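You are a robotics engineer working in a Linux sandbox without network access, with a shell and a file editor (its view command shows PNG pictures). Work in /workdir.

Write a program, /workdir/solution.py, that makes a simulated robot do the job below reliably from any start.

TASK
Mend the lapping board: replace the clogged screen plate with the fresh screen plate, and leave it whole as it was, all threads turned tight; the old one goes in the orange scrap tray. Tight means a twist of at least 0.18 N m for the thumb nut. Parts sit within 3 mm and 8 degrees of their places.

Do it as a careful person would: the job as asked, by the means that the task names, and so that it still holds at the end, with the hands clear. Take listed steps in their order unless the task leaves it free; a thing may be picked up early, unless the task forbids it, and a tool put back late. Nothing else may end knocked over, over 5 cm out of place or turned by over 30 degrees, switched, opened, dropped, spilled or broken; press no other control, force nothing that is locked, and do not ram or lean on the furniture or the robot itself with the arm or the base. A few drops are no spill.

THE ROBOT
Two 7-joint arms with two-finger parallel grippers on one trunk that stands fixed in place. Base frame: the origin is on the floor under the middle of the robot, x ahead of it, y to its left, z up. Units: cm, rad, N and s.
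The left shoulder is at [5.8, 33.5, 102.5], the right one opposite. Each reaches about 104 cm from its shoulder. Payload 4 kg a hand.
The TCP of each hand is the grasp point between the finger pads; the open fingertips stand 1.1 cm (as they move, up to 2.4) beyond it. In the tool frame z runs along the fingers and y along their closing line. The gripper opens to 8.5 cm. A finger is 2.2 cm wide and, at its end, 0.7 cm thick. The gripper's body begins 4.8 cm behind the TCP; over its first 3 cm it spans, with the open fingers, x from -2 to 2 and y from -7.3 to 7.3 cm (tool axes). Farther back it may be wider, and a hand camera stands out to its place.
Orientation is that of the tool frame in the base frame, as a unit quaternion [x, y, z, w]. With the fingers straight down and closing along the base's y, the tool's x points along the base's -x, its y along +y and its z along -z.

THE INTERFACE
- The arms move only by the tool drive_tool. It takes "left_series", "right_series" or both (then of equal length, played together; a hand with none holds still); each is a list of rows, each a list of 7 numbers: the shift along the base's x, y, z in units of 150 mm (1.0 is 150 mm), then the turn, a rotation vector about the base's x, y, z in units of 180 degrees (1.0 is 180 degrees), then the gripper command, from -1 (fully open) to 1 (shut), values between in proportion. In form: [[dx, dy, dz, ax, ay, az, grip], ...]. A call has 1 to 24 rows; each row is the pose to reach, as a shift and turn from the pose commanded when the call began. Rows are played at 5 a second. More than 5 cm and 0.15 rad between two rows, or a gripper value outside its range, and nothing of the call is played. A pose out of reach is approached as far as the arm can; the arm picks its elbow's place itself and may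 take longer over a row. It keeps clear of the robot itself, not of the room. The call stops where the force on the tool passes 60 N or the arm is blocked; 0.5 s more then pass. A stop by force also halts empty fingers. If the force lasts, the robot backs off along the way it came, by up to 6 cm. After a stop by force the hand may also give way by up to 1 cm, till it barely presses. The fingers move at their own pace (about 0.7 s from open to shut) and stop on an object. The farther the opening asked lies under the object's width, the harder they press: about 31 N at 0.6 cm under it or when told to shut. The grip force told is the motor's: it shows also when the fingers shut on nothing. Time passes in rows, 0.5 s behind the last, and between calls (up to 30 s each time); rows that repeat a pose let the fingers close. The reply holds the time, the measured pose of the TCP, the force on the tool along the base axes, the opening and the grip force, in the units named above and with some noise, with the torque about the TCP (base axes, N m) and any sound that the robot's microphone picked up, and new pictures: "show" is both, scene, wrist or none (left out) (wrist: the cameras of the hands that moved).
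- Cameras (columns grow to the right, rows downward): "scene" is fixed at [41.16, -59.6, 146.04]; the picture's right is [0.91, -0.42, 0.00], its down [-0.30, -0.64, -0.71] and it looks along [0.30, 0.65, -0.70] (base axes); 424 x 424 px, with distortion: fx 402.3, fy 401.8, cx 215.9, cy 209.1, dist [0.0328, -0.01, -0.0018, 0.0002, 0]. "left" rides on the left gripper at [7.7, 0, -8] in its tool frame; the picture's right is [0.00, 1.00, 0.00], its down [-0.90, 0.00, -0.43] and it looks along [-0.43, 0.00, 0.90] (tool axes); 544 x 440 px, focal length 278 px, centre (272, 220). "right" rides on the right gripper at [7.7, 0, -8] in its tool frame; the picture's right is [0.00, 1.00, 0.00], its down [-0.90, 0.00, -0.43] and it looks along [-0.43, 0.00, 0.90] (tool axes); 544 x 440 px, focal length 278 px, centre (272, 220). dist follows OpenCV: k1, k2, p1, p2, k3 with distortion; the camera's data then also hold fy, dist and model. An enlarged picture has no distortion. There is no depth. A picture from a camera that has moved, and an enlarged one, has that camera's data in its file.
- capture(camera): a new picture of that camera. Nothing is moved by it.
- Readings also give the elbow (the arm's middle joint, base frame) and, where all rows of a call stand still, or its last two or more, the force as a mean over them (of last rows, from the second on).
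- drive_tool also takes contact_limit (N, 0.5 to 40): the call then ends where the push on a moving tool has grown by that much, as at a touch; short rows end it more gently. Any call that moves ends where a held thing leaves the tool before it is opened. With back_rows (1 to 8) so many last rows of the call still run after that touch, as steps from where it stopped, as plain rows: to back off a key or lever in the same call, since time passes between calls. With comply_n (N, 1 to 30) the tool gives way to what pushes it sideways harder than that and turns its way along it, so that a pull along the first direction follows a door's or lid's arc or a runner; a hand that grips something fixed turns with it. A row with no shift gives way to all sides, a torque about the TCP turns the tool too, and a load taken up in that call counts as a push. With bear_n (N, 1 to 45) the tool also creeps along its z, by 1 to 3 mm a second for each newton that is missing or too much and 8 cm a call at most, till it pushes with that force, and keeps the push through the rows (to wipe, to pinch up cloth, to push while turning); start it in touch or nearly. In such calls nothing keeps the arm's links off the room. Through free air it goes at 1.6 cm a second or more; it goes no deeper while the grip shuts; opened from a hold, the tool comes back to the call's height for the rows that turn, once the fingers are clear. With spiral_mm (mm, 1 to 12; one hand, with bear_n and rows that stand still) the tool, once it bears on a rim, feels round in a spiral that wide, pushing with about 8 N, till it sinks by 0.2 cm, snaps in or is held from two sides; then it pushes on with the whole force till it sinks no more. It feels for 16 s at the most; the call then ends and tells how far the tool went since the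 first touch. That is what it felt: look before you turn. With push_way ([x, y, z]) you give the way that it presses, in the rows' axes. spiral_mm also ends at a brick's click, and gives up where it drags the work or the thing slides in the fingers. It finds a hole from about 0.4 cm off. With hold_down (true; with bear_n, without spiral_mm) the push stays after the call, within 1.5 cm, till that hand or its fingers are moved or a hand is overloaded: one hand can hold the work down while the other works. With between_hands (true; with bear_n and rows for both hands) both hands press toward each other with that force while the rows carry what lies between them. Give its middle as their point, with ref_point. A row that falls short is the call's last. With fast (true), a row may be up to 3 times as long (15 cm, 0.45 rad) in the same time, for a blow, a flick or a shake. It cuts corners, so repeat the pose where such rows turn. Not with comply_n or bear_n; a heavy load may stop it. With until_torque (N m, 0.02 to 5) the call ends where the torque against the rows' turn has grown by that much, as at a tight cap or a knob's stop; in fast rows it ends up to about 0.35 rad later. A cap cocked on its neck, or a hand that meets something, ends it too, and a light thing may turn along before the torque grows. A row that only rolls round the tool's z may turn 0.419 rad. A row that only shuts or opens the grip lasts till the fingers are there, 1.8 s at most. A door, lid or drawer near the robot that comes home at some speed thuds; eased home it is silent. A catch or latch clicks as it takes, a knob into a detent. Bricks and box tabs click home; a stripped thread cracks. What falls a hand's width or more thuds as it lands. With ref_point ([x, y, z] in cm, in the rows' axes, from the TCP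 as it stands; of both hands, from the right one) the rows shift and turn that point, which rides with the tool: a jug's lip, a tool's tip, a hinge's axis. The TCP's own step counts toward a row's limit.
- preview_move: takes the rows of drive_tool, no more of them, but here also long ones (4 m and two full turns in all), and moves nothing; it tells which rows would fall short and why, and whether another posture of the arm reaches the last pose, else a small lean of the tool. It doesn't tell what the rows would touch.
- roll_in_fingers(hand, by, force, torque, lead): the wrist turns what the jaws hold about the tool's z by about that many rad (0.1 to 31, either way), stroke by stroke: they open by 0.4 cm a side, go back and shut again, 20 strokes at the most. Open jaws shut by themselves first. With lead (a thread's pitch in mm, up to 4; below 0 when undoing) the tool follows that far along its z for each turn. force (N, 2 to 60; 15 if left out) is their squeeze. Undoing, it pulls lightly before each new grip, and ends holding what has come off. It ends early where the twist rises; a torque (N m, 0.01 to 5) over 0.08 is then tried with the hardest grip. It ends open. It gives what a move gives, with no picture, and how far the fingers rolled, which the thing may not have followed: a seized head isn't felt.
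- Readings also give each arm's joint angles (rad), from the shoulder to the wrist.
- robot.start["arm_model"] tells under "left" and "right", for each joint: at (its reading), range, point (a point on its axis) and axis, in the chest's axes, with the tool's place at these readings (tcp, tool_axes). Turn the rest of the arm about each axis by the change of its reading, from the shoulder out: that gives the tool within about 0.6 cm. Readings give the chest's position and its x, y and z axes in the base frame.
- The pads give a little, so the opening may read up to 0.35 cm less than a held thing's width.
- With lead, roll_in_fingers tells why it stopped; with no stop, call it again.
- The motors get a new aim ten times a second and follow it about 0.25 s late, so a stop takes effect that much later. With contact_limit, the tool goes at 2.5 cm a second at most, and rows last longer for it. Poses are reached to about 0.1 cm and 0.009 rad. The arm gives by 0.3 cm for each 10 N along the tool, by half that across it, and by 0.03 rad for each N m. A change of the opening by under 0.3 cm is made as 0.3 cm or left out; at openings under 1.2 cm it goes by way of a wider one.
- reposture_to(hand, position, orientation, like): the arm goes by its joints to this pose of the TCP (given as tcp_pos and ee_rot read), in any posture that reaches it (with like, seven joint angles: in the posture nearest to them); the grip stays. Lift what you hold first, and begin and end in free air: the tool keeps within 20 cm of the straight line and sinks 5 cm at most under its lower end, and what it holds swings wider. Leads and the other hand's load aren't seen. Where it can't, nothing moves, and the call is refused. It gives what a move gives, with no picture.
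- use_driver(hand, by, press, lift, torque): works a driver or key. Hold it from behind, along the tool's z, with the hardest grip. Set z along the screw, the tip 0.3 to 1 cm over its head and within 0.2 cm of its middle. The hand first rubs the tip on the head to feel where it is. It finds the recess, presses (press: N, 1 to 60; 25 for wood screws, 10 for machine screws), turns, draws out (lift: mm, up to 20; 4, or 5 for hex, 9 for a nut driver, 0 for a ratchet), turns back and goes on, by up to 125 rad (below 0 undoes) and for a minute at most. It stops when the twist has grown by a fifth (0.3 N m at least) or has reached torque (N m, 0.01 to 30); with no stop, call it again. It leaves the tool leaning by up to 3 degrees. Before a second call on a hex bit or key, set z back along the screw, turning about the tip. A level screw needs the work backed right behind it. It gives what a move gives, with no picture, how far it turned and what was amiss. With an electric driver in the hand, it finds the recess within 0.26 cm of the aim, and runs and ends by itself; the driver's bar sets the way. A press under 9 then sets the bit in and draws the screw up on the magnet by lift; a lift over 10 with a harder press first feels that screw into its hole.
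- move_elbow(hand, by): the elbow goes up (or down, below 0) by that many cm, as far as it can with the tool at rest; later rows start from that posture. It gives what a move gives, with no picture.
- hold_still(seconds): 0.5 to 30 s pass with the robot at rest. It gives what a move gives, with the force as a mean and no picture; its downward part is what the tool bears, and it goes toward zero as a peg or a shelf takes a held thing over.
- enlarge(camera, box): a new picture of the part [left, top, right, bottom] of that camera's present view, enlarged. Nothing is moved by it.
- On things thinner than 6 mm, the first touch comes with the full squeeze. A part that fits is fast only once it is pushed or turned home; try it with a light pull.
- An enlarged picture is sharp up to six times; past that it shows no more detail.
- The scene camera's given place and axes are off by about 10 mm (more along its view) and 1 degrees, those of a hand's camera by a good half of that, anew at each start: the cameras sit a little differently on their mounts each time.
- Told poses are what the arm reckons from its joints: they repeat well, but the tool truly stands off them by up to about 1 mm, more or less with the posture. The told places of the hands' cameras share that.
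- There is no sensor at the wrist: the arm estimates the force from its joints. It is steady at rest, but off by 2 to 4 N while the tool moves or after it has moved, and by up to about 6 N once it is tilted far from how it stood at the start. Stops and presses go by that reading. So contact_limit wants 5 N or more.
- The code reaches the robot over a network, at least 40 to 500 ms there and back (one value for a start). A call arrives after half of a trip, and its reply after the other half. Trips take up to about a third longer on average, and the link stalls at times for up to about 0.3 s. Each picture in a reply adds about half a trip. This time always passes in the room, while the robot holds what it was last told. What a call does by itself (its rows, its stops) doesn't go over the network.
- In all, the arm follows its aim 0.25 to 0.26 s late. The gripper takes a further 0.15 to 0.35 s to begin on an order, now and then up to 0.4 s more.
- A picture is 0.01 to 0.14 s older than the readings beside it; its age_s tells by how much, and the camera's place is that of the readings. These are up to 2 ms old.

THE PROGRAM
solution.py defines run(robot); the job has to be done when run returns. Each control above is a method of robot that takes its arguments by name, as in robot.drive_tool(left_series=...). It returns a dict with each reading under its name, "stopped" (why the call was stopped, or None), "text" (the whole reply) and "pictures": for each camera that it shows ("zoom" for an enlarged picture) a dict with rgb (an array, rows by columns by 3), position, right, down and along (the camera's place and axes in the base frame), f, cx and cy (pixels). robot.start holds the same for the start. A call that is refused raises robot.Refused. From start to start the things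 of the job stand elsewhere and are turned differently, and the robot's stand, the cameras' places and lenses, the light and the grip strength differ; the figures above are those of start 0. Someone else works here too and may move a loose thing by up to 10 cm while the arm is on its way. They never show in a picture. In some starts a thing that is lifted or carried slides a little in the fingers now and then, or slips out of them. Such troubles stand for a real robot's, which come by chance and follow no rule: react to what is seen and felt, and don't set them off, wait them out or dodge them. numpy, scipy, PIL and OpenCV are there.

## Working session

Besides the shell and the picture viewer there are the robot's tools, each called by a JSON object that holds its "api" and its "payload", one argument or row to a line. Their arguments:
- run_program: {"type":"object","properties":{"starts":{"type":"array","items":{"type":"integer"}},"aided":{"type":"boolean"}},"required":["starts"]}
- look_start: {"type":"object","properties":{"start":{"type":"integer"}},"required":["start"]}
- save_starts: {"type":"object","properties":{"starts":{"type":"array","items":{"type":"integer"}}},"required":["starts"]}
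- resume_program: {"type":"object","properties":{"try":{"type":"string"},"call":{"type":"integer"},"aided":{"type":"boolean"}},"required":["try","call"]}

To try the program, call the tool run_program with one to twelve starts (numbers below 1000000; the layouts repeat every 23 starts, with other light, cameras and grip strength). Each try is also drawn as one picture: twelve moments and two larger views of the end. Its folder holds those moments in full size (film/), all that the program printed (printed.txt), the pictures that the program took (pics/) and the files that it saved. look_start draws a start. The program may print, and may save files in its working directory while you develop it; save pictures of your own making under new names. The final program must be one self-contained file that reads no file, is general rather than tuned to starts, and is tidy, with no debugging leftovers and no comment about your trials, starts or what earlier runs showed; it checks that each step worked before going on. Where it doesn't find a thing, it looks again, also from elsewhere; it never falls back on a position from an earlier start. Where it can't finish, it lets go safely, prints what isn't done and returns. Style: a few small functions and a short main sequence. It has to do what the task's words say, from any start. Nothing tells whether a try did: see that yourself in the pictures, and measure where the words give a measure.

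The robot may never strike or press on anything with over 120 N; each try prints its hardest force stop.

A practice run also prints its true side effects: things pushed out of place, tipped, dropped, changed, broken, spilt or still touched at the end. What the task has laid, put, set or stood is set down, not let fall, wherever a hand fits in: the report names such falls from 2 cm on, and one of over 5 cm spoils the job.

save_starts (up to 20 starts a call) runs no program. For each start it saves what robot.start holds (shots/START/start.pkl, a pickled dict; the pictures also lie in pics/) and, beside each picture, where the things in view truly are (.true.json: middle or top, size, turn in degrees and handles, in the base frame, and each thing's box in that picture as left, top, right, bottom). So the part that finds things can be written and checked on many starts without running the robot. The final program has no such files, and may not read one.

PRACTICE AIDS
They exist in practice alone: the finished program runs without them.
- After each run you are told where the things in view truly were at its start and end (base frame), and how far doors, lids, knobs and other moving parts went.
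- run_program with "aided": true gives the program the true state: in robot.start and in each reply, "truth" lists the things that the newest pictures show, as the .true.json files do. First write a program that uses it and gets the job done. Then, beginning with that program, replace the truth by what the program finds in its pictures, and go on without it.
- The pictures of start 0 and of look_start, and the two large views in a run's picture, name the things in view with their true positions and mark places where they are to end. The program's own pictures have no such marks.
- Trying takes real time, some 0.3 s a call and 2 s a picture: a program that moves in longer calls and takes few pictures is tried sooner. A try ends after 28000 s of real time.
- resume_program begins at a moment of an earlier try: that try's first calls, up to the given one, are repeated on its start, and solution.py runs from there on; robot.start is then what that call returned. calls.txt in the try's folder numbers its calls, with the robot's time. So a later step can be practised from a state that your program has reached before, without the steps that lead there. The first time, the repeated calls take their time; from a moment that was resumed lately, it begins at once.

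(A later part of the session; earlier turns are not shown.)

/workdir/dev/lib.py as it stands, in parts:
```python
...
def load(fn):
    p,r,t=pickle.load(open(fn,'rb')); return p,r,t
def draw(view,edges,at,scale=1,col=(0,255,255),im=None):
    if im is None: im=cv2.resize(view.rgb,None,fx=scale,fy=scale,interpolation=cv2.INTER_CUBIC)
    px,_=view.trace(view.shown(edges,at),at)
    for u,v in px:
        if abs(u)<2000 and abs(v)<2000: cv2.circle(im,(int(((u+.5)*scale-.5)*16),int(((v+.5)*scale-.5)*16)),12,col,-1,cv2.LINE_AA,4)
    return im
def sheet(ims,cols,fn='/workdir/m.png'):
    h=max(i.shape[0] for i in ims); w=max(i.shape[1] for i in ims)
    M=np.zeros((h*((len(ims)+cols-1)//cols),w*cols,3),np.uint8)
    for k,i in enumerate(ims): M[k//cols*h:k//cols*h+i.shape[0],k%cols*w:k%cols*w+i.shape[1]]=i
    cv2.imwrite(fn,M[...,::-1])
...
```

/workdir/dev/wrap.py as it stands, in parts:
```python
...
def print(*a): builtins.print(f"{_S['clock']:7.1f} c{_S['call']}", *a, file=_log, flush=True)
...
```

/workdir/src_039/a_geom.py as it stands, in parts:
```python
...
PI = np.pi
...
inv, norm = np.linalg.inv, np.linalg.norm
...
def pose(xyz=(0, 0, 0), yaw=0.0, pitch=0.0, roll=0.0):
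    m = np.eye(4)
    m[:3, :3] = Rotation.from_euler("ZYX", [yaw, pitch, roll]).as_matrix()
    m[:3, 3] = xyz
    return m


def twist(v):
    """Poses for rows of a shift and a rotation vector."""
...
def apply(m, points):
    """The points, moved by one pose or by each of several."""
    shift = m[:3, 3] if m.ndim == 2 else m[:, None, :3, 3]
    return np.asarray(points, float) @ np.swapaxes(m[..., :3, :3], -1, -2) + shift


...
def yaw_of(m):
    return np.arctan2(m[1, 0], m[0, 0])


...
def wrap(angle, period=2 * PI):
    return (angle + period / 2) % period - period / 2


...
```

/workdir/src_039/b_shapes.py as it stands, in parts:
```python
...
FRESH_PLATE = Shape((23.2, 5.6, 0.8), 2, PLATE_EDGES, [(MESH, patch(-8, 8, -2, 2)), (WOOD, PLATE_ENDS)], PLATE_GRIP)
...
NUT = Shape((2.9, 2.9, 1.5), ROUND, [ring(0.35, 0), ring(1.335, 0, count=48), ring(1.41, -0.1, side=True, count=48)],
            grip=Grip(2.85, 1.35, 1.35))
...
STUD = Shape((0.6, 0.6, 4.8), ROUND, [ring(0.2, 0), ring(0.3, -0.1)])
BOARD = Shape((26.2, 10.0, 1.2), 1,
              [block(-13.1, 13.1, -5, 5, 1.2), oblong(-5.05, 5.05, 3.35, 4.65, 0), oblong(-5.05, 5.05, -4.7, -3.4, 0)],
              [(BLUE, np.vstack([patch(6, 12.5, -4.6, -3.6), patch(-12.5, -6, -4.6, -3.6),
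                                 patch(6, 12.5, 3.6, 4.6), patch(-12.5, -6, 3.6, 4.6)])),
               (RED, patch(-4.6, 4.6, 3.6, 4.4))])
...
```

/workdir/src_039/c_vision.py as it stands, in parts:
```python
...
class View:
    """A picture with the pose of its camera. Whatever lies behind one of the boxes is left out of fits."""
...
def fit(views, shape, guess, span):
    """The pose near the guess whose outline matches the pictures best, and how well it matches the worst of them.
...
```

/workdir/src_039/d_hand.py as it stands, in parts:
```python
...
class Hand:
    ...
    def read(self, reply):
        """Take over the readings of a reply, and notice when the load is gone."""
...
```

View /workdir/m.png

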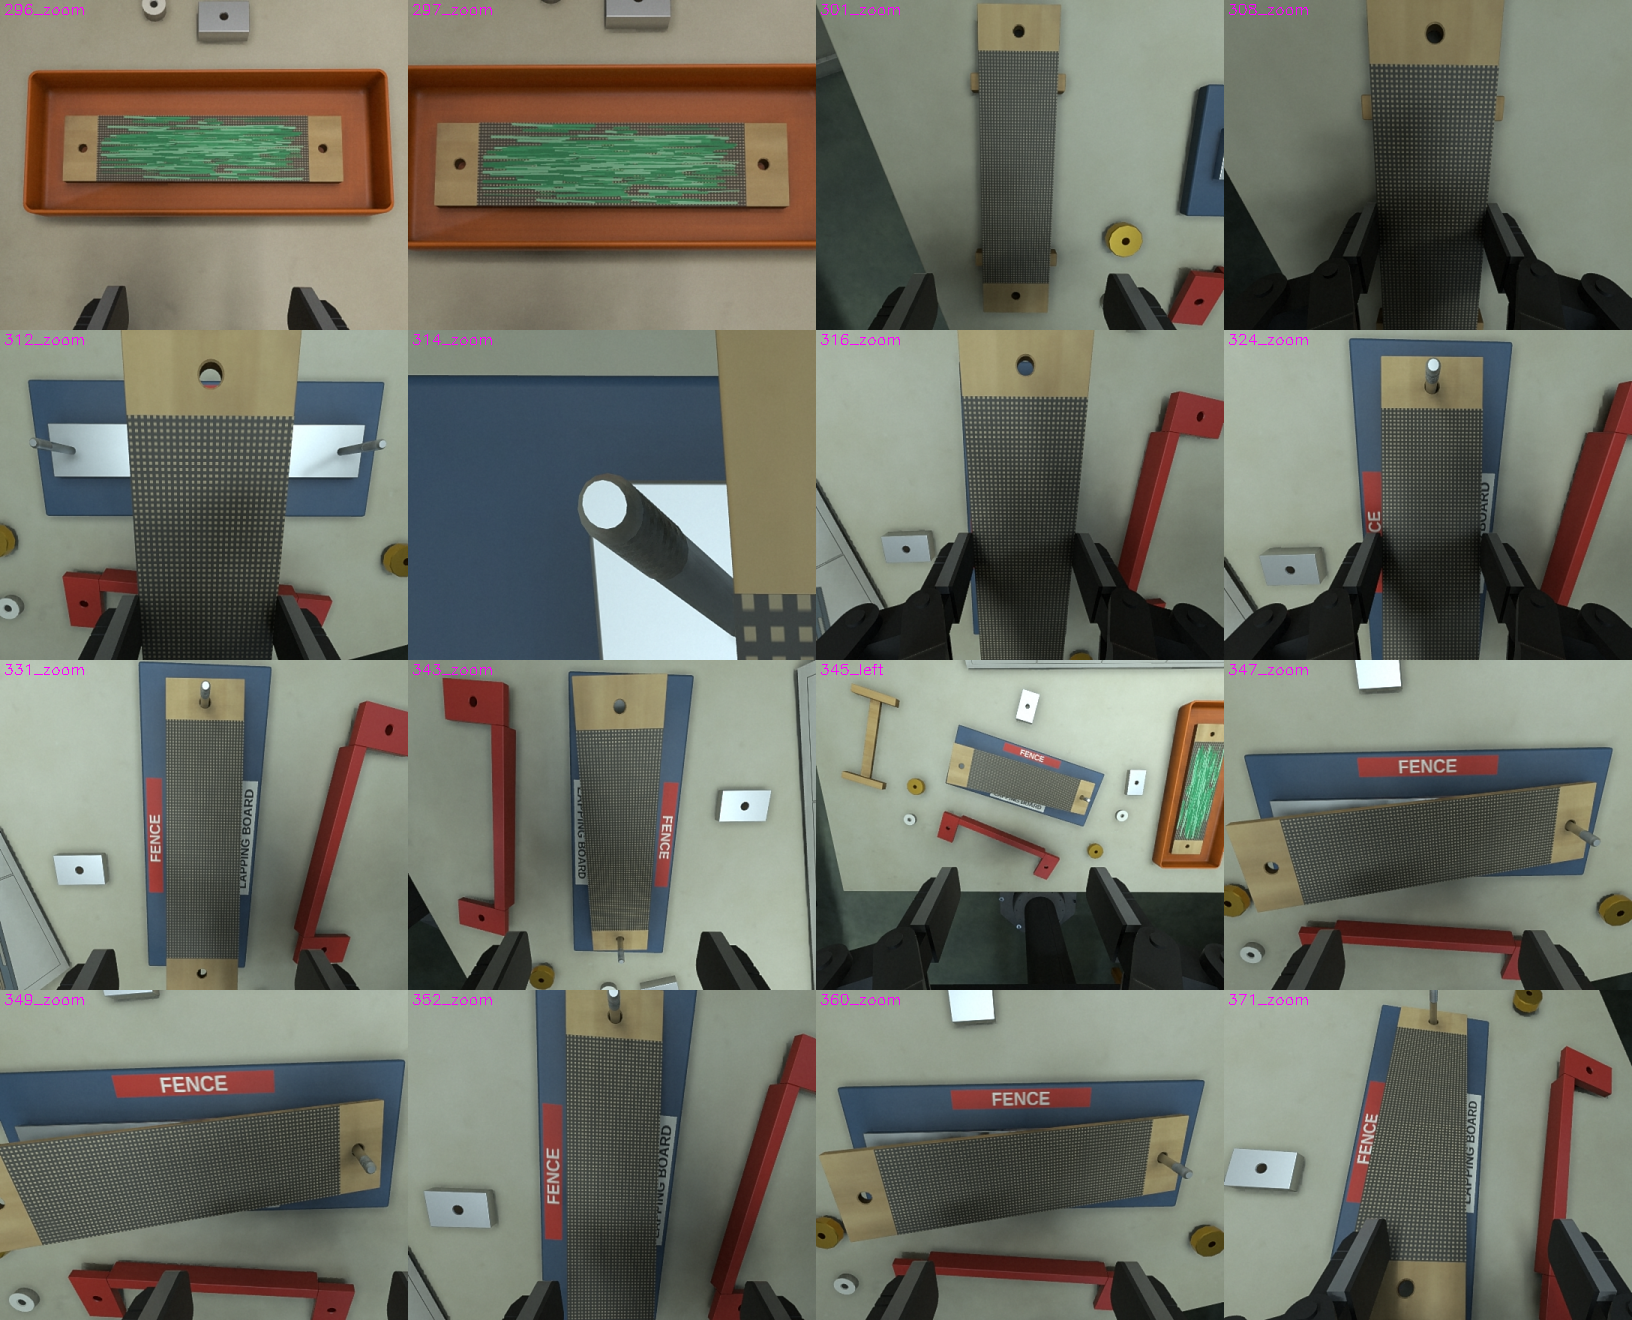

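```bash
cd /workdir; ls runs | tail -70 | tr '\n' ' '; ls runs/033_start196 | head -20; cat dev/t181.py; cat dev/lib.py; cat runs/039_start219/pics/316_zoom.json; cat dev/brief.sh dev/part.sh
```

```text
025_start147 025_start148 025_start150 026_start169 026_start174 026_start175 026_start176 026_start177 026_start178 026_start179 026_start180 026_start181 026_start182 027_start177 027_start179 027_start181 028_start123 029_start123 030_start150 030_start177 031_start177 032_start184 032_start185 032_start186 032_start187 032_start188 032_start189 032_start190 032_start191 032_start192 032_start193 032_start194 032_start195 033_start196 033_start197 033_start198 033_start199 033_start200 033_start201 033_start202 033_start203 033_start204 033_start205 033_start206 034_start207 034_start208 034_start209 034_start210 034_start211 034_start212 034_start213 034_start214 034_start215 034_start216 035_start213 036_start213 037_start213 038_start213 039_start217 039_start218 039_start219 039_start220 039_start221 039_start222 039_start223 039_start224 039_start225 039_start226 039_start227 039_start228 calls.txt
film.png
fit001.pkl
fit002.pkl
fit003.pkl
fit004.pkl
fit005.pkl
fit006.pkl
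fit007.pkl
fit008.pkl
fit009.pkl
fit010.pkl
fit011.pkl
fit012.pkl
fit013.pkl
fit014.pkl
fit015.pkl
fit016.pkl
fit017.pkl
fit018.pkl
exec(open('/workdir/dev/lib.py').read())
def pview(run,n,corr):
    f=glob.glob(f'/workdir/runs/{run}/pics/{n:03d}_*.png')[0]; j=json.load(open(f[:-4]+'.json'))
    told=np.eye(4); told[:3,:3]=np.array([j['right'],j['down'],j['along']]).T; told[:3,3]=j['position']
    u,_,vt=np.linalg.svd(told[:3,:3]); told[:3,:3]=u@vt
    return View(dict(j,rgb=cv2.imread(f)[...,::-1].copy()),told,corr)
CAMERA = np.array([[0, 0.9027, 0.4302, -7.7], [1, 0, 0, 0], [0, 0.4302, -0.9027, 8], [0, 0, 0, 1]])
corr=twist(np.r_[0.34,-0.01,-0.52,np.radians([0.01,0.4,0.1])])
P=lambda at:(np.round(at[:3,3],2),np.round(np.degrees(Rotation.from_matrix(at[:3,:3]).as_euler('ZYX')),1))
board=pose((67.8,-8.62,75.2),np.radians(-91.7))
ims=[]
for n in (286,295,296,299,306,309,311):
    v=pview('026_start181',n,corr); print(n,P(v.told@inv(CAMERA)))
    if n in (286,295,309): 
        at,s=fit([v],BOARD,board,(1.2,1.2,0,0,0,0.08)); print('  board',P(at),s); ims.append(draw(v,BOARD.edges,at))
    if n==311:
        at,s=fit([v],FRESH_PLATE,shifted(board,(0,0,8.7)),(0.8,0.5,0.5,0,0.1,0.03)); print('  plate',P(at),s); ims.append(draw(v,FRESH_PLATE.edges,at))
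sheet(ims,2)
import glob,pickle,json
for f in sorted(glob.glob('/workdir/src/[a-c]_*.py')): exec(compile(open(f).read(),f,'exec'))
def load(fn):
    p,r,t=pickle.load(open(fn,'rb')); return p,r,t
def draw(view,edges,at,scale=1,col=(0,255,255),im=None):
    if im is None: im=cv2.resize(view.rgb,None,fx=scale,fy=scale,interpolation=cv2.INTER_CUBIC)
    px,_=view.trace(view.shown(edges,at),at)
    for u,v in px:
        if abs(u)<2000 and abs(v)<2000: cv2.circle(im,(int(((u+.5)*scale-.5)*16),int(((v+.5)*scale-.5)*16)),12,col,-1,cv2.LINE_AA,4)
    return im
def sheet(ims,cols,fn='/workdir/m.png'):
    h=max(i.shape[0] for i in ims); w=max(i.shape[1] for i in ims)
    M=np.zeros((h*((len(ims)+cols-1)//cols),w*cols,3),np.uint8)
    for k,i in enumerate(ims): M[k//cols*h:k//cols*h+i.shape[0],k%cols*w:k%cols*w+i.shape[1]]=i
    cv2.imwrite(fn,M[...,::-1])
def things(t,name):
    t=t['things'] if isinstance(t,dict) else t
    return [x for x in t if x['name']==name]
def loadfit(run,n,kind='fit'):
    d=pickle.load(open(f'/workdir/runs/{run}/{kind}{n:03d}.pkl','rb'))
    rgb=cv2.imdecode(d['png'],1)
    v=View(dict(f=d['focal'],cx=d['centre'][0]+.5,cy=d['centre'][1]+.5,rgb=rgb),d['told'],inv(d['told'])@d['camera'],d['boxes'])
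    return v,globals().get(d['name']),d
{"position": [69.65, 4.96, 94.32], "right": [-0.9565, 0.2918, 0.001], "down": [0.2837, 0.9292, 0.2368], "along": [0.0683, 0.2268, -0.9715], "f": 278.0, "cx": 272.0, "cy": 220.0, "age_s": 0.048}#!/bin/bash
# brief.sh run_dir... : only the unusual lines of a log
for d in "$@"; do echo "== $d"; grep -E "Trying|Not finished|Traceback|Error|LOOK_FOR|TEXT|SLID|END|NOTE|mended" $d/log.txt | grep -v "fingers rolled" | cut -c1-${W:-170} | sed 's/stopped in row/row/; s/ (left hand)//; s/ (right hand)//'; done
#!/bin/bash
# part.sh run t0 t1
grep -v -E "  stroke|LET_GO${X:+|$X}" /workdir/runs/$1/log.txt | awk -v a=$2 -v b=$3 '$1>=a && $1<=b' | sed 's/ | true/ |/; s/stopped in row/row/; s/ (left hand)//; s/ (right hand)//; s/-0\.0\([],]\)/0\1/g; s/\([[ ]\)0\.0\([],]\)/\10\2/g; s/, /,/g' | cut -c1-${W:-170}
```

{"api": "save_starts", "payload": {
  "starts": [219,181]
}}

```text
shots/219: start.pkl, pics/000_scene.true.json, pics/000_right.true.json, pics/000_left.true.json
shots/181: start.pkl, pics/000_scene.true.json, pics/000_right.true.json, pics/000_left.true.json
```

```bash
cd /workdir; cat > dev/t219.py <<'E'
exec(open('/workdir/dev/lib.py').read())
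import sys
from scipy.optimize import least_squares
def pview(run,n,corr):
    f=glob.glob(f'/workdir/runs/{run}/pics/{n:03d}_*.png')[0]; j=json.load(open(f[:-4]+'.json'))
    told=np.eye(4); told[:3,:3]=np.array([j['right'],j['down'],j['along']]).T; told[:3,3]=j['position']
    u,_,vt=np.linalg.svd(told[:3,:3]); told[:3,:3]=u@vt
    return View(dict(j,rgb=cv2.imread(f)[...,::-1].copy()),told,corr)
CAMERA = np.array([[0, 0.9027, 0.4302, -7.7], [1, 0, 0, 0], [0, 0.4302, -0.9027, 8], [0, 0, 0, 1]])
P=lambda at:(np.round(at[:3,3],2).tolist(),np.round(np.degrees(Rotation.from_matrix(at[:3,:3]).as_euler('ZYX')),2).tolist())
run='039_start219'
t=json.load(open('/workdir/shots/219/pics/000_scene.true.json')); print([x for x in (t['things'] if isinstance(t,dict) else t) if x['name'] in('lapping board','thumb nut')])
for n in (18,21,24,26,29,34,37,39,42,44,301,308,312,314,316,324,331):
    v=pview(run,n,np.eye(4)); print(n,P(v.told@inv(CAMERA)))
E
python3 dev/t219.py
```

```text
[{'name': 'lapping board', 'centre': [71.5, 11.3, 77.5], 'size': [26.2, 10.0, 7.0], 'yaw': -107.0, 'tilt': 0, 'foot_top_z': [74.0, 81.0], 'box': [181, 189, 236, 268]}, {'name': 'thumb nut', 'centre': [74.5, 20.9, 80.5], 'size': [2.9, 2.9, 1.5], 'yaw': -107.0, 'tilt': 0, 'foot_top_z': [79.8, 81.3], 'box': [199, 175, 206, 186]}, {'name': 'thumb nut', 'centre': [68.6, 1.8, 80.5], 'size': [2.9, 2.9, 1.5], 'yaw': -107.0, 'tilt': 0, 'foot_top_z': [79.8, 81.3], 'box': [205, 229, 218, 240]}]
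18 ([61.81, -2.5, 90.2], [-151.28, -0.21, -0.03])
21 ([62.79, -5.6, 94.3], [-151.21, -0.03, 0.06])
24 ([66.95, 2.5, 86.25], [128.67, 0.11, 0.27])
26 ([66.9, 0.77, 85.9], [-150.78, -0.13, -0.13])
29 ([68.67, -0.39, 85.72], [-70.48, -0.04, -0.09])
34 ([66.85, 22.43, 90.4], [169.64, -0.37, 0.12])
37 ([66.16, 19.28, 94.36], [169.62, 0.27, -0.22])
39 ([74.52, 22.7, 86.3], [89.09, 0.08, 0.2])
42 ([72.58, 21.25, 85.88], [169.22, 0.02, 0.07])
44 ([73.91, 19.09, 85.83], [-110.28, -0.01, -0.21])
301 ([74.05, 38.79, 88.6], [163.09, 11.23, -0.18])
308 ([78.44, 37.55, 77.13], [163.14, 11.27, 0.07])
312 ([64.13, 13.86, 88.96], [162.71, 11.24, 0.07])
314 ([67.08, 12.03, 84.88], [72.56, 11.7, -0.03])
316 ([71.36, 10.61, 84.92], [73.05, 11.78, 0.05])
324 ([71.13, 10.34, 81.43], [73.54, 10.14, 0.21])
331 ([72.11, 14.02, 93.13], [74.31, 6.65, 0.19])
```

```bash
cd /workdir; for r in runs/032_start18[4-9] ; do echo == $r; awk '/MOUNT \[.fresh/{f=1} f{print} /MOUNT \[.screen/{if(f)exit}' $r/log.txt | sed 's/stopped in row/row/' | cut -c1-150 | head -24; done | head -60
```

```text
== runs/032_start184
  560.9 c238 MOUNT ['fresh screen plate']
  560.9 c238   plan fresh screen plate left [-1.2, 0.0, 1.13] [0.0, 0.0, 0.0] 0.0s
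  568.7 c242   fit53 FRESH_PLATE 0.80 [71.67, 25.57, 76.0] [161.9, 0.0, 0.0] d=[0.17, -0.64, 0.0] [0.0, 0.0, 1.5] 
  580.5 c248 TAKE ['fresh screen plate', '[1.14, 0.0, -1.18] [0.0, 0.0, 0.0]']
  580.5 c249   fit54 FRESH_PLATE 0.84 [71.7, 25.54, 76.05] [161.9, -0.1, -0.4] d=[-0.04, 0.0, 0.05] [0.0, -0.1, -0.3] 
  580.5 c249   -> left [72.75, 25.2, 77.18] [162.2, 0.1, -0.4] w 5.6 gf 28.4 stretch 67.6
  588.0 c252   fit55 BOARD 0.78 [65.92, 7.56, 75.2] [-106.1, 0.0, 0.0] d=[-0.04, 0.09, 0.0] [0.0, 0.0, 0.2] 
  592.1 c254   fit56 STUD 0.54 [63.12, -2.13, 81.0] [-16.1, 0.0, 0.0] d=[0.0, -0.09, 0.0] [0.0, 0.0, -0.0] 
  594.0 c256   fit57 FRESH_PLATE 0.86 [65.88, 7.46, 83.53] [73.5, -0.2, 0.3] d=[-0.04, 0.0, 0.05] [-0.0, -0.2, -0.3] 
  594.0 c256 seen fresh screen plate hand-frame [-0.04, 0.0, 0.05] [-0.0, -0.2, -0.3]
  604.0 c261    stop left [65.65, 6.44, 78.16] F [-1.9, 0.7, 1.4] w 5.6 row 19 (left hand): contact
  604.0 c261 LET_GO []
  605.2 c262   -> [65.61, 6.45, 78.16] [74.3, 0.3, -0.0]
  608.1 c265   fit58 BOARD 0.88 [65.94, 7.6, 75.2] [-106.1, 0.0, 0.0] d=[-0.13, 0.01, 0.0] [0.0, 0.0, 0.0] 
  608.1 c266   fit59 FRESH_PLATE 0.85 [65.89, 7.54, 77.0] [-105.9, 0.0, 0.0] d=[0.08, -0.04, 0.0] [0.0, 0.0, 0.3] 
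  608.1 c266 MOUNT ['screen clamp']
== runs/032_start185
  669.6 c290 MOUNT ['fresh screen plate']
  669.6 c290   plan fresh screen plate left [1.2, -0.0, 1.13] [180.0, 0.0, 0.0] 0.0s
  677.9 c294   fit113 FRESH_PLATE 0.84 [68.68, 27.48, 76.0] [2.9, 0.0, 0.0] d=[0.23, -0.63, 0.0] [0.0, 0.0, 0.4] 
  686.6 c298 TAKE ['fresh screen plate', '[1.2, 0.0, -1.14] [-180.0, 0.0, 0.0]']
  686.6 c299   fit114 FRESH_PLATE 0.81 [68.75, 27.42, 75.6] [3.1, -1.7, 0.1] d=[0.07, -0.08, -0.4] [0.0, -1.4, 0.3] 
  686.6 c299   -> left [69.87, 27.55, 77.14] [-177.1, 0.2, -0.1] w 5.59 gf 34.6 stretch 64.5
  693.4 c302   fit115 BOARD 0.89 [67.67, 8.66, 75.2] [-85.6, 0.0, 0.0] d=[0.06, -0.06, 0.0] [0.0, 0.0, -0.3] 
  697.4 c304   fit116 STUD 0.68 [68.49, -1.45, 81.0] [4.4, 0.0, 0.0] d=[0.05, -0.15, 0.0] [0.0, 0.0, -0.0] 
  698.9 c306   fit117 FRESH_PLATE 0.86 [67.71, 8.48, 83.55] [-85.7, 1.3, -0.1] d=[0.06, 0.02, -0.03] [0.0, 0.9, 0.0] 
  698.9 c306 seen fresh screen plate hand-frame [-0.06, -0.02, -0.03] [0.0, 0.9, 0.0]
  708.4 c311    stop left [67.77, 7.43, 78.14] F [1.0, -0.1, 1.9] w 5.59 row 19 (left hand): contact
  708.4 c311 LET_GO []
  709.7 c312   -> [67.76, 7.44, 78.13] [94.5, 1.1, -0.4]
  712.5 c315   fit118 BOARD 0.90 [67.81, 8.7, 75.2] [-85.6, 0.0, 0.0] d=[-0.18, 0.09, 0.0] [0.0, 0.0, -0.0] 
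  712.5 c316   fit119 FRESH_PLATE 0.88 [67.76, 8.6, 77.0] [-85.7, 0.0, 0.0] d=[0.09, -0.05, 0.0] [0.0, 0.0, -0.0] 
  712.5 c316 MOUNT ['screen clamp']
== runs/032_start186
  592.3 c234 MOUNT ['fresh screen plate']
  592.3 c234   plan fresh screen plate left [-0.82, 0.0, 1.1] [0.0, 11.5, 0.0] 0.0s
  601.6 c238   fit53 FRESH_PLATE 0.70 [78.95, 38.87, 76.0] [161.7, 0.0, 0.0] d=[-0.17, 0.2, 0.0] [0.0, 0.0, 1.2] 
  614.1 c244 TAKE ['fresh screen plate', '[1.12, 0.0, -1.05] [0.0, -11.5, 0.0]']
  614.1 c245   fit54 FRESH_PLATE 0.72 [78.82, 39.02, 75.85] [161.7, 0.3, -0.3] d=[0.17, -0.01, -0.15] [-0.0, 0.2, -0.1] 
  614.1 c245   -> left [79.82, 38.67, 77.25] [161.7, 11.6, -0.4] w 5.62 gf 36.2 stretch 68.6
  622.1 c248   fit55 BOARD 0.92 [72.22, 12.58, 75.2] [-108.2, 0.0, 0.0] d=[0.23, -0.02, 0.0] [0.0, 0.0, 0.1] 
  626.5 c250   fit56 STUD 0.60 [75.43, 22.14, 81.0] [-18.2, 0.0, 0.0] d=[0.07, 0.08, 0.0] [0.0, 0.0, 0.0] 
  628.4 c252   fit57 FRESH_PLATE 0.82 [72.29, 12.51, 83.46] [-108.4, 0.1, 0.4] d=[0.17, -0.01, -0.16] [-0.0, 0.2, -0.1] 
  628.4 c252 seen fresh screen plate hand-frame [0.2, -0.01, -0.12] [-0.0, 0.2, -0.1]
  636.9 c257    stop left [72.62, 13.65, 82.29] F [-2.1, 1.0, -0.9] w 5.62 row 8 (left hand): contact
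  640.1 c258    stop left [72.63, 13.63, 78.27] F [-1.8, -0.1, 1.5] w 5.62 row 12 (left hand): contact
  640.1 c258 LET_GO []
  641.6 c259   -> [72.63, 13.64, 78.27] [-108.3, 11.1, -0.2]
  644.7 c262   fit58 BOARD 0.90 [72.35, 12.65, 75.2] [-108.4, 0.0, 0.0] d=[-0.03, 0.04, 0.0] [0.0, 0.0, -0.2] 
  644.7 c263   fit59 FRESH_PLATE 0.89 [72.42, 12.69, 77.0] [-108.5, 0.0, 0.0] d=[-0.06, 0.05, 0.0] [0.0, 0.0, -0.1] 
  644.7 c263 MOUNT ['screen clamp']
== runs/032_start187
  622.7 c262 MOUNT ['fresh screen plate']
  622.7 c262   plan fresh screen plate left [-1.2, 0.0, 1.13] [0.0, 0.0, 0.0] 0.0s
  630.8 c266   fit212 FRESH_PLATE 0.83 [71.47, 34.39, 76.0] [167.6, 0.0, 0.0] d=[0.01, -0.8, 0.0] [0.0, 0.0, -0.4] 
  642.3 c272 TAKE ['fresh screen plate', '[1.22, 0.0, -1.19] [0.0, 0.0, 0.0]']
  642.3 c273   fit213 FRESH_PLATE 0.87 [71.55, 34.38, 76.04] [167.7, -0.1, 0.2] d=[-0.07, -0.02, 0.04] [-0.0, -0.3, -0.2] 
  642.3 c273   -> left [72.66, 34.13, 77.19] [167.8, 0.3, 0.2] w 5.59 gf 38.6 stretch 67.0
  649.5 c276   fit214 BOARD 0.86 [67.67, 7.61, 75.2] [-102.4, 0.0, 0.0] d=[-0.13, -0.03, 0.0] [0.0, 0.0, -0.1] 
```

```bash
cd /workdir; cat >> dev/t219.py <<'E'
print('---')
nut=pose((74.5,20.9,81.3)); corr=np.eye(4); sights=[]; height=81.3
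def misfit(x):
    gaps = [apply(inv(told @ twist(x[:6])), (*x[6:], height)) for told, _ in sights]
    gaps = [np.r_[(p[:2] - q[:2] * p[2] / q[2]) / 0.02, (p[2] - q[2]) / 0.2] for p, (_, q) in zip(gaps, sights)]
    return np.r_[np.ravel(gaps), x[:3] / 0.6, x[3:6] / 0.012]
for n in (34,37,39,42,44):
    v=pview(run,n,corr); at,s=fit([v],NUT,nut,(2.2,2.2,1.2,0,0,0)); sights.append((v.told,apply(inv(v.camera),at[:3,3])))
    so=least_squares(misfit,np.r_[np.zeros(6),at[:2,3]]); corr,nut=twist(so.x[:6]),pose((*so.x[6:],height))
print('corr',so.x[:3].round(2),np.degrees(so.x[3:6]).round(2),so.x[6:].round(2),np.std(so.fun[:-6]))
board=pose((71.5,11.3,75.2),np.radians(-107)); ims=[]
v=pview(run,312,corr); hand=v.told@inv(CAMERA)
def inhand(n,span=(0.8,0.1,0.5,0,0.15,0.02)):
    v=pview(run,n,corr); hand=v.told@inv(CAMERA); hold=inv(pose((0,0,-0.8+1.1*0)) @ pose((-1.2,0,0),pitch=0.2)@pose((0,0,1.93)))
    at,s=fit([v],FRESH_PLATE,hand@hold,span); print(n,'plate',P(at),round(s,2),'in hand',P(inv(hand)@at),'holes',apply(at,[(-10,0,0),(10,0,0)]).round(2).tolist()); ims.append(draw(v,FRESH_PLATE.edges,at)); return at
inhand(308); pl=inhand(312); inhand(316); inhand(324,(2.0,0.1,1.2,0,0.5,0.02))
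v=pview(run,312,corr); v.boxes=[(pl,FRESH_PLATE.low-0.3,FRESH_PLATE.high+0.3)]
at,s=fit([v],BOARD,board,(1.2,1.2,0,0,0,0.08)); print('312 board',P(at),s,apply(at,[(-10,0,0),(10,0,0)]).round(2).tolist()); ims.append(draw(v,BOARD.edges,at))
v=pview(run,314,corr); st,s=fit([v],STUD,at@pose((10,0,5.8)),(0.6,0.6,0,0,0,0)); print('314 stud',P(st),s); ims.append(draw(v,STUD.edges,st))
for n in (331,347,360):
    v=pview(run,n,corr); at,s=fit([v],BOARD,board,(1.2,1.2,0,0,0,0.08)); print(n,'board',P(at),s,apply(at,[(-10,0,0),(10,0,0)]).round(2).tolist())
sheet(ims,3)
E
python3 dev/t219.py | sed -n '/---/,$p'
```

```text
---
corr [-0.26 -0.18  0.68] [ 0.23  0.33 -0.25] [74.58 20.96] 0.41071393874443296
308 plate ([77.72, 37.77, 75.99], [162.89, -0.06, 0.07]) 0.76 in hand ([0.96, -0.01, -0.97], [-0.25, -11.33, 0.05]) holes [[87.27, 34.83, 75.98], [68.16, 40.72, 76.0]]
312 plate ([63.4, 14.08, 87.38], [162.64, 2.37, 0.06]) 0.77 in hand ([1.06, 0.01, -1.41], [-0.05, -8.86, 0.01]) holes [[72.94, 11.1, 87.79], [53.87, 17.06, 86.96]]
316 plate ([71.71, 11.33, 83.38], [72.44, 2.12, 0.03]) 0.8 in hand ([1.09, -0.12, -1.35], [-0.61, -9.66, 0.1]) holes [[68.69, 1.81, 83.75], [74.73, 20.86, 83.01]]
324 plate ([70.97, 9.76, 81.06], [74.87, 5.88, 0.31]) 0.62 in hand ([-0.52, -0.01, -0.46], [1.35, -4.25, -0.14]) holes [[68.38, 0.16, 82.09], [73.57, 19.37, 80.04]]
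312 board ([71.66, 11.41, 75.2], [-107.17, 0.0, 0.0]) 0.8628535435184316 [[74.61, 20.96, 75.2], [68.71, 1.86, 75.2]]
314 stud ([68.66, 1.8, 81.0], [-107.17, 0.0, 0.0]) 0.5999135275356804
331 board ([71.62, 11.36, 75.2], [-107.11, 0.0, 0.0]) 0.8546534952194161 [[74.57, 20.92, 75.2], [68.68, 1.81, 75.2]]
347 board ([71.65, 11.39, 75.2], [-107.15, 0.0, 0.0]) 0.8072738388478613 [[74.6, 20.95, 75.2], [68.7, 1.84, 75.2]]
360 board ([71.63, 11.39, 75.2], [-107.17, 0.0, 0.0]) 0.7885274580962653 [[74.59, 20.94, 75.2], [68.68, 1.83, 75.2]]
```

View /workdir/m.png

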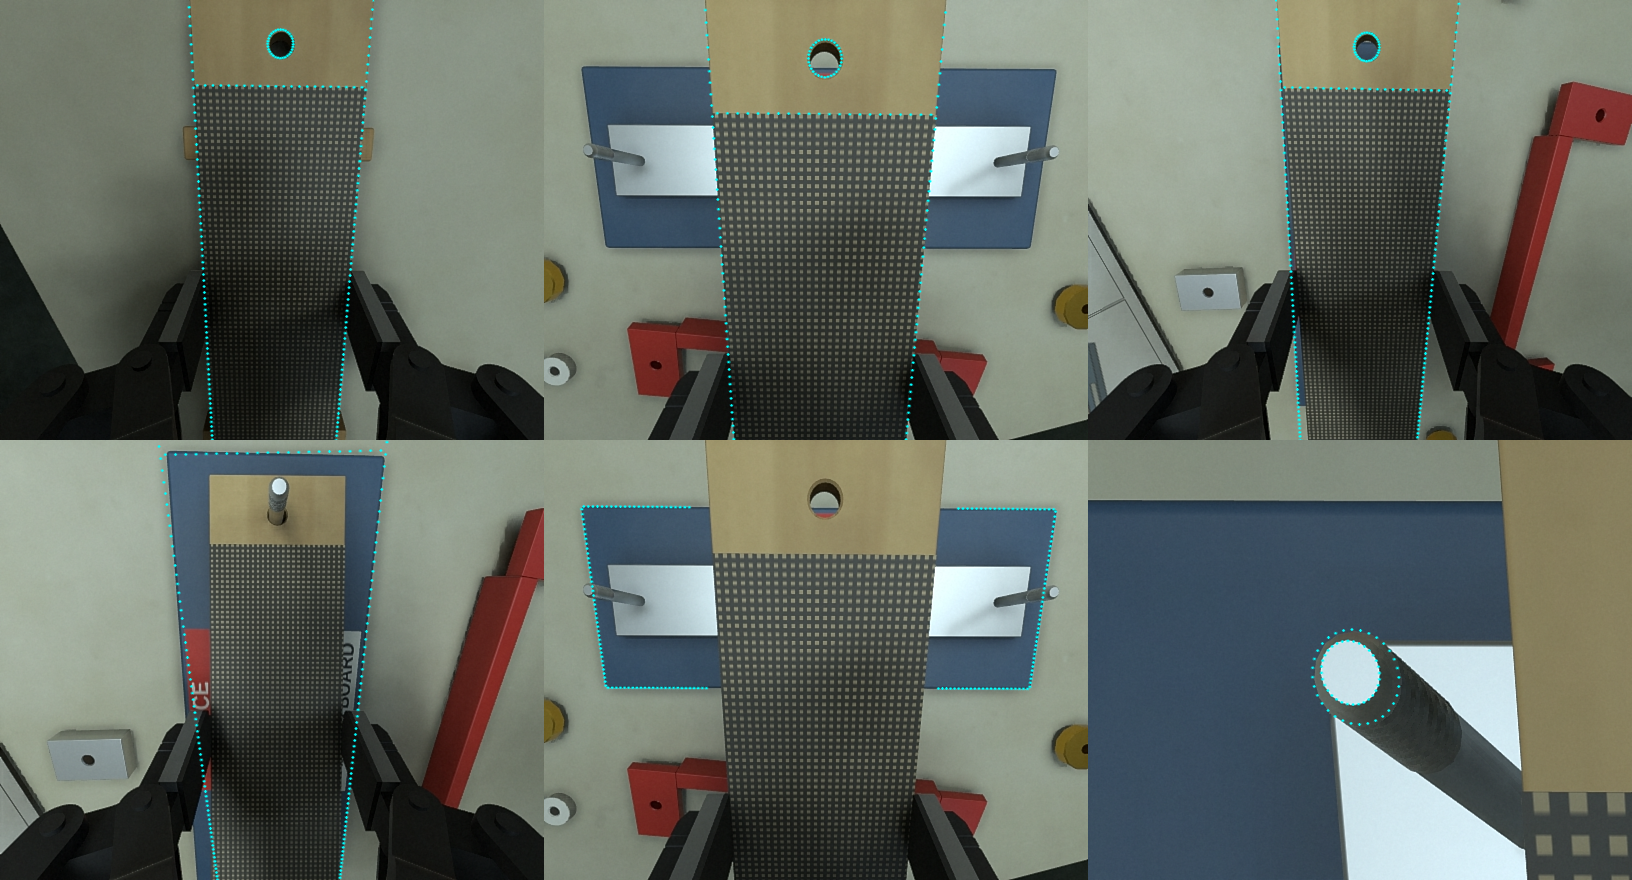

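```bash
cd /workdir; cat > dev/t_yaw.py <<'E'
exec(open('/workdir/dev/lib.py').read())
CAMERA = np.array([[0, 0.9027, 0.4302, -7.7], [1, 0, 0, 0], [0, 0.4302, -0.9027, 8], [0, 0, 0, 1]])
import re,os
for run in sorted(glob.glob('/workdir/runs/03[23]_*')):
    out={}
    for f in sorted(glob.glob(run+'/fit*.pkl')):
        try: d=pickle.load(open(f,'rb'))
        except Exception: continue
        if d['name'] in('FRESH_PLATE','FENCE') and 'span' in d and d['span'][1]==0.1:
            h=inv(d['told']@inv(CAMERA))@d['at']; yaw=wrap(yaw_of(h),PI); y=(h@pose((0,2.2*(d['name']=='FENCE'),0)))[1,3]
            out.setdefault(d['name'][:3],[]).append(f"{np.degrees(yaw):.2f}/{y:.2f}")
    print(run[-3:],' | '.join(k+' '+' '.join(v[:7]) for k,v in out.items()))
E
python3 dev/t_yaw.py
```

```text
184 FEN 0.06/0.01 0.07/0.01 0.27/0.00 0.19/0.01 | FRE -0.29/0.00 -0.27/0.00
185 FEN -0.31/0.01 -0.17/0.02 -0.47/0.01 -0.25/0.02 | FRE 0.26/0.08 0.03/-0.02
186 FEN -0.26/-0.01 -0.03/0.00 -0.20/0.00 0.43/0.04 0.26/0.03 | FRE -0.10/-0.01 -0.11/-0.01
187 FEN -0.28/-0.01 0.10/-0.00 0.04/0.00 0.01/-0.00 -0.03/-0.01 | FRE -0.16/-0.02 -0.16/-0.01
188 FEN 0.13/-0.00 0.32/0.00 0.46/0.02 0.53/0.02 | FRE 0.11/-0.01 0.15/-0.01
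189 FEN 0.03/0.01 -0.02/0.00 0.01/0.01 0.18/0.02 | FRE 0.33/-0.01 0.10/0.06
190 FEN 0.12/0.01 0.07/0.01 -0.04/-0.00 -0.03/0.00 | FRE 0.03/-0.00 0.02/-0.00
191 FEN 0.00/0.02 -0.09/0.01 -0.16/-0.00 -0.08/0.00 | FRE 0.20/-0.02 0.18/0.02
192 FEN -0.11/0.02 -0.16/0.01 -0.26/0.00 -0.20/0.01 | FRE -0.01/0.01 -0.02/0.01
193 FEN -0.18/-0.02 -0.01/-0.02 0.21/-0.01 0.30/0.01 | FRE 0.09/-0.01 0.04/0.01
194 FEN 0.23/0.03 0.16/0.03 -0.00/0.04 0.21/0.04 | FRE -0.51/-0.01 -0.32/0.01
195 FEN 0.22/0.01 0.16/0.01 0.08/-0.01 0.09/-0.00 | FRE -0.07/-0.01 -0.06/-0.01
196 FEN -0.28/-0.01 -0.06/0.01 -0.29/-0.01 -0.05/0.01 | FRE 0.16/-0.01 -0.37/-0.06
197 FEN -0.02/0.01 -0.13/0.02 -0.09/0.01 -0.20/0.00 | FRE 0.02/0.02 0.11/0.02
198 FEN -0.20/-0.02 -0.12/-0.02 -0.00/-0.01 -0.03/-0.01 | FRE 0.15/-0.04 0.03/-0.03
199 FEN 0.10/-0.00 0.11/0.01 0.12/0.00 0.13/0.01 | FRE 0.29/-0.01 0.17/-0.01 0.22/-0.00
200 FEN 0.18/0.01 0.54/0.03 0.02/0.00 0.28/0.01 | FRE -0.03/-0.03 -0.08/-0.03
201 FEN -0.32/0.01 -0.09/0.02 -0.27/0.03 -0.12/0.03 | FRE -0.28/-0.01 -0.23/-0.00
202 FEN -0.30/-0.02 -0.21/-0.02 -0.37/-0.02 -0.18/-0.01 | FRE 0.00/-0.03 0.05/-0.02
203 FEN 0.04/-0.01 0.11/0.02 0.46/0.02 0.33/0.02 | FRE 0.24/-0.00 0.29/-0.01
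204 FEN -0.13/0.03 -0.26/0.02 -0.29/0.01 -0.32/0.01 | FRE 0.44/0.01 0.30/0.03 -0.27/-0.05 0.01/0.03
205 FEN -0.12/-0.03 -0.04/-0.02 -0.39/-0.03 -0.17/-0.03 | FRE 0.10/-0.02 0.10/-0.03
206 FEN -0.02/0.01 0.10/0.02 0.43/0.03 0.25/0.01 | FRE 0.23/0.02 0.09/0.04
```

```bash
cd /workdir; cat > dev/t_drift.py <<'E'
import glob,re
for run in sorted(glob.glob('/workdir/runs/03[23]_*')):
    L=open(run+'/log.txt').read().split('\n'); s=''
    for name,key in (('fresh screen plate','FRESH_PLATE'),('guide fence','FENCE')):
        i=max(k for k,l in enumerate(L) if f"MOUNT ['{name}']" in l); j=next(k for k in range(i+1,len(L)) if 'MOUNT' in L[k] or 'END' in L[k])
        seg=L[i:j]
        yaw=lambda l: float(re.findall(r'\] \[(-?[\d.]+),',l)[0])
        B=[yaw(l) for l in seg if ' BOARD ' in l and 'fit' in l]; Pp=[yaw(l) for l in seg if f' {key} ' in l and 'fit' in l]
        lg=[yaw(seg[k+1] if '->' in seg[k+1] else seg[k+2]) for k,l in enumerate(seg) if 'LET_GO' in l]
        st=[re.findall(r', (\d+\.\d+)\] F',l)[0] for l in seg if ' stop ' in l]
        w=lambda a:(a+90)%180-90
        s+=f" | {key[:3]} B2-B1 {B[-1]-B[0]:+.1f} hand-B1 {w(lg[-1]-B[0]):+.1f} end-B2 {w(Pp[-1]-B[-1]):+.1f} stops {','.join(st):18}"
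    print(run[-3:],s)
E
python3 dev/t_drift.py
```

```text
184  | FRE B2-B1 +0.0 hand-B1 +0.4 end-B2 +0.2 stops 78.16              | FEN B2-B1 -0.1 hand-B1 -0.1 end-B2 +0.0 stops 79.94             
185  | FRE B2-B1 +0.0 hand-B1 +0.1 end-B2 -0.1 stops 78.14              | FEN B2-B1 +0.1 hand-B1 +0.6 end-B2 +0.2 stops 80.04             
186  | FRE B2-B1 -0.2 hand-B1 -0.1 end-B2 -0.1 stops 82.29,78.27        | FEN B2-B1 -0.1 hand-B1 -0.3 end-B2 +0.0 stops 79.95             
187  | FRE B2-B1 -0.1 hand-B1 +0.4 end-B2 +0.3 stops 78.16              | FEN B2-B1 +0.0 hand-B1 +0.2 end-B2 +0.2 stops 79.86             
188  | FRE B2-B1 +0.0 hand-B1 -0.2 end-B2 +0.1 stops 78.17              | FEN B2-B1 +0.1 hand-B1 -0.5 end-B2 +0.1 stops 79.93             
189  | FRE B2-B1 +0.0 hand-B1 +0.0 end-B2 +0.0 stops 82.98,78.25,78.18  | FEN B2-B1 +0.0 hand-B1 -0.2 end-B2 -0.1 stops 79.95             
190  | FRE B2-B1 -0.2 hand-B1 +0.1 end-B2 +0.3 stops 78.09              | FEN B2-B1 +0.0 hand-B1 -0.1 end-B2 -0.2 stops 79.96             
191  | FRE B2-B1 +0.1 hand-B1 -0.3 end-B2 -0.2 stops 78.12              | FEN B2-B1 -0.2 hand-B1 +0.1 end-B2 +0.2 stops 79.94             
192  | FRE B2-B1 -0.1 hand-B1 +0.0 end-B2 +0.1 stops 78.16              | FEN B2-B1 -0.1 hand-B1 +0.3 end-B2 +0.1 stops 79.94             
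193  | FRE B2-B1 +0.0 hand-B1 +0.2 end-B2 +0.1 stops 77.97,77.96        | FEN B2-B1 +0.0 hand-B1 -0.5 end-B2 -0.1 stops 80.04             
194  | FRE B2-B1 +0.0 hand-B1 +0.1 end-B2 +0.5 stops 78.56              | FEN B2-B1 +0.1 hand-B1 -0.3 end-B2 -0.1 stops 80.0              
195  | FRE B2-B1 +0.0 hand-B1 +0.2 end-B2 +0.1 stops 80.57,78.14        | FEN B2-B1 -0.1 hand-B1 -0.2 end-B2 +0.0 stops 79.93             
196  | FRE B2-B1 -0.1 hand-B1 +0.2 end-B2 +0.2 stops 78.66              | FEN B2-B1 +0.1 hand-B1 +0.4 end-B2 +0.4 stops 79.94             
197  | FRE B2-B1 +0.1 hand-B1 +0.0 end-B2 +0.0 stops 78.25,78.22        | FEN B2-B1 -0.1 hand-B1 +0.1 end-B2 +0.0 stops 79.99             
198  | FRE B2-B1 +0.0 hand-B1 -0.1 end-B2 +0.0 stops 78.1               | FEN B2-B1 +0.0 hand-B1 +0.1 end-B2 +0.0 stops 80.08             
199  | FRE B2-B1 +0.0 hand-B1 +0.0 end-B2 +0.0 stops 77.88              | FEN B2-B1 -0.2 hand-B1 -0.3 end-B2 +0.0 stops 79.96             
200  | FRE B2-B1 +0.1 hand-B1 -0.3 end-B2 -0.4 stops 78.15              | FEN B2-B1 +0.0 hand-B1 +0.1 end-B2 +0.4 stops 79.89             
201  | FRE B2-B1 +0.1 hand-B1 +0.4 end-B2 +0.1 stops 78.22              | FEN B2-B1 -0.1 hand-B1 +0.1 end-B2 +0.0 stops 79.8              
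202  | FRE B2-B1 -0.1 hand-B1 +0.0 end-B2 +0.1 stops 78.16              | FEN B2-B1 +0.3 hand-B1 +0.3 end-B2 -0.1 stops 80.03             
203  | FRE B2-B1 -0.1 hand-B1 -0.4 end-B2 +0.0 stops 78.12              | FEN B2-B1 -0.1 hand-B1 -0.6 end-B2 -0.2 stops 79.99             
204  | FRE B2-B1 +0.3 hand-B1 +0.2 end-B2 +0.0 stops 82.37,82.07,81.63,81.07,82.5,82.42,78.03,78.04 | FEN B2-B1 -0.1 hand-B1 +0.4 end-B2 -0.1 stops 80.01             
205  | FRE B2-B1 +0.0 hand-B1 +0.0 end-B2 +0.0 stops 78.16              | FEN B2-B1 +0.0 hand-B1 -0.1 end-B2 -0.2 stops 80.01             
206  | FRE B2-B1 +0.0 hand-B1 -0.2 end-B2 +0.0 stops 78.15              | FEN B2-B1 -0.2 hand-B1 -0.1 end-B2 +0.3 stops 79.93             
```

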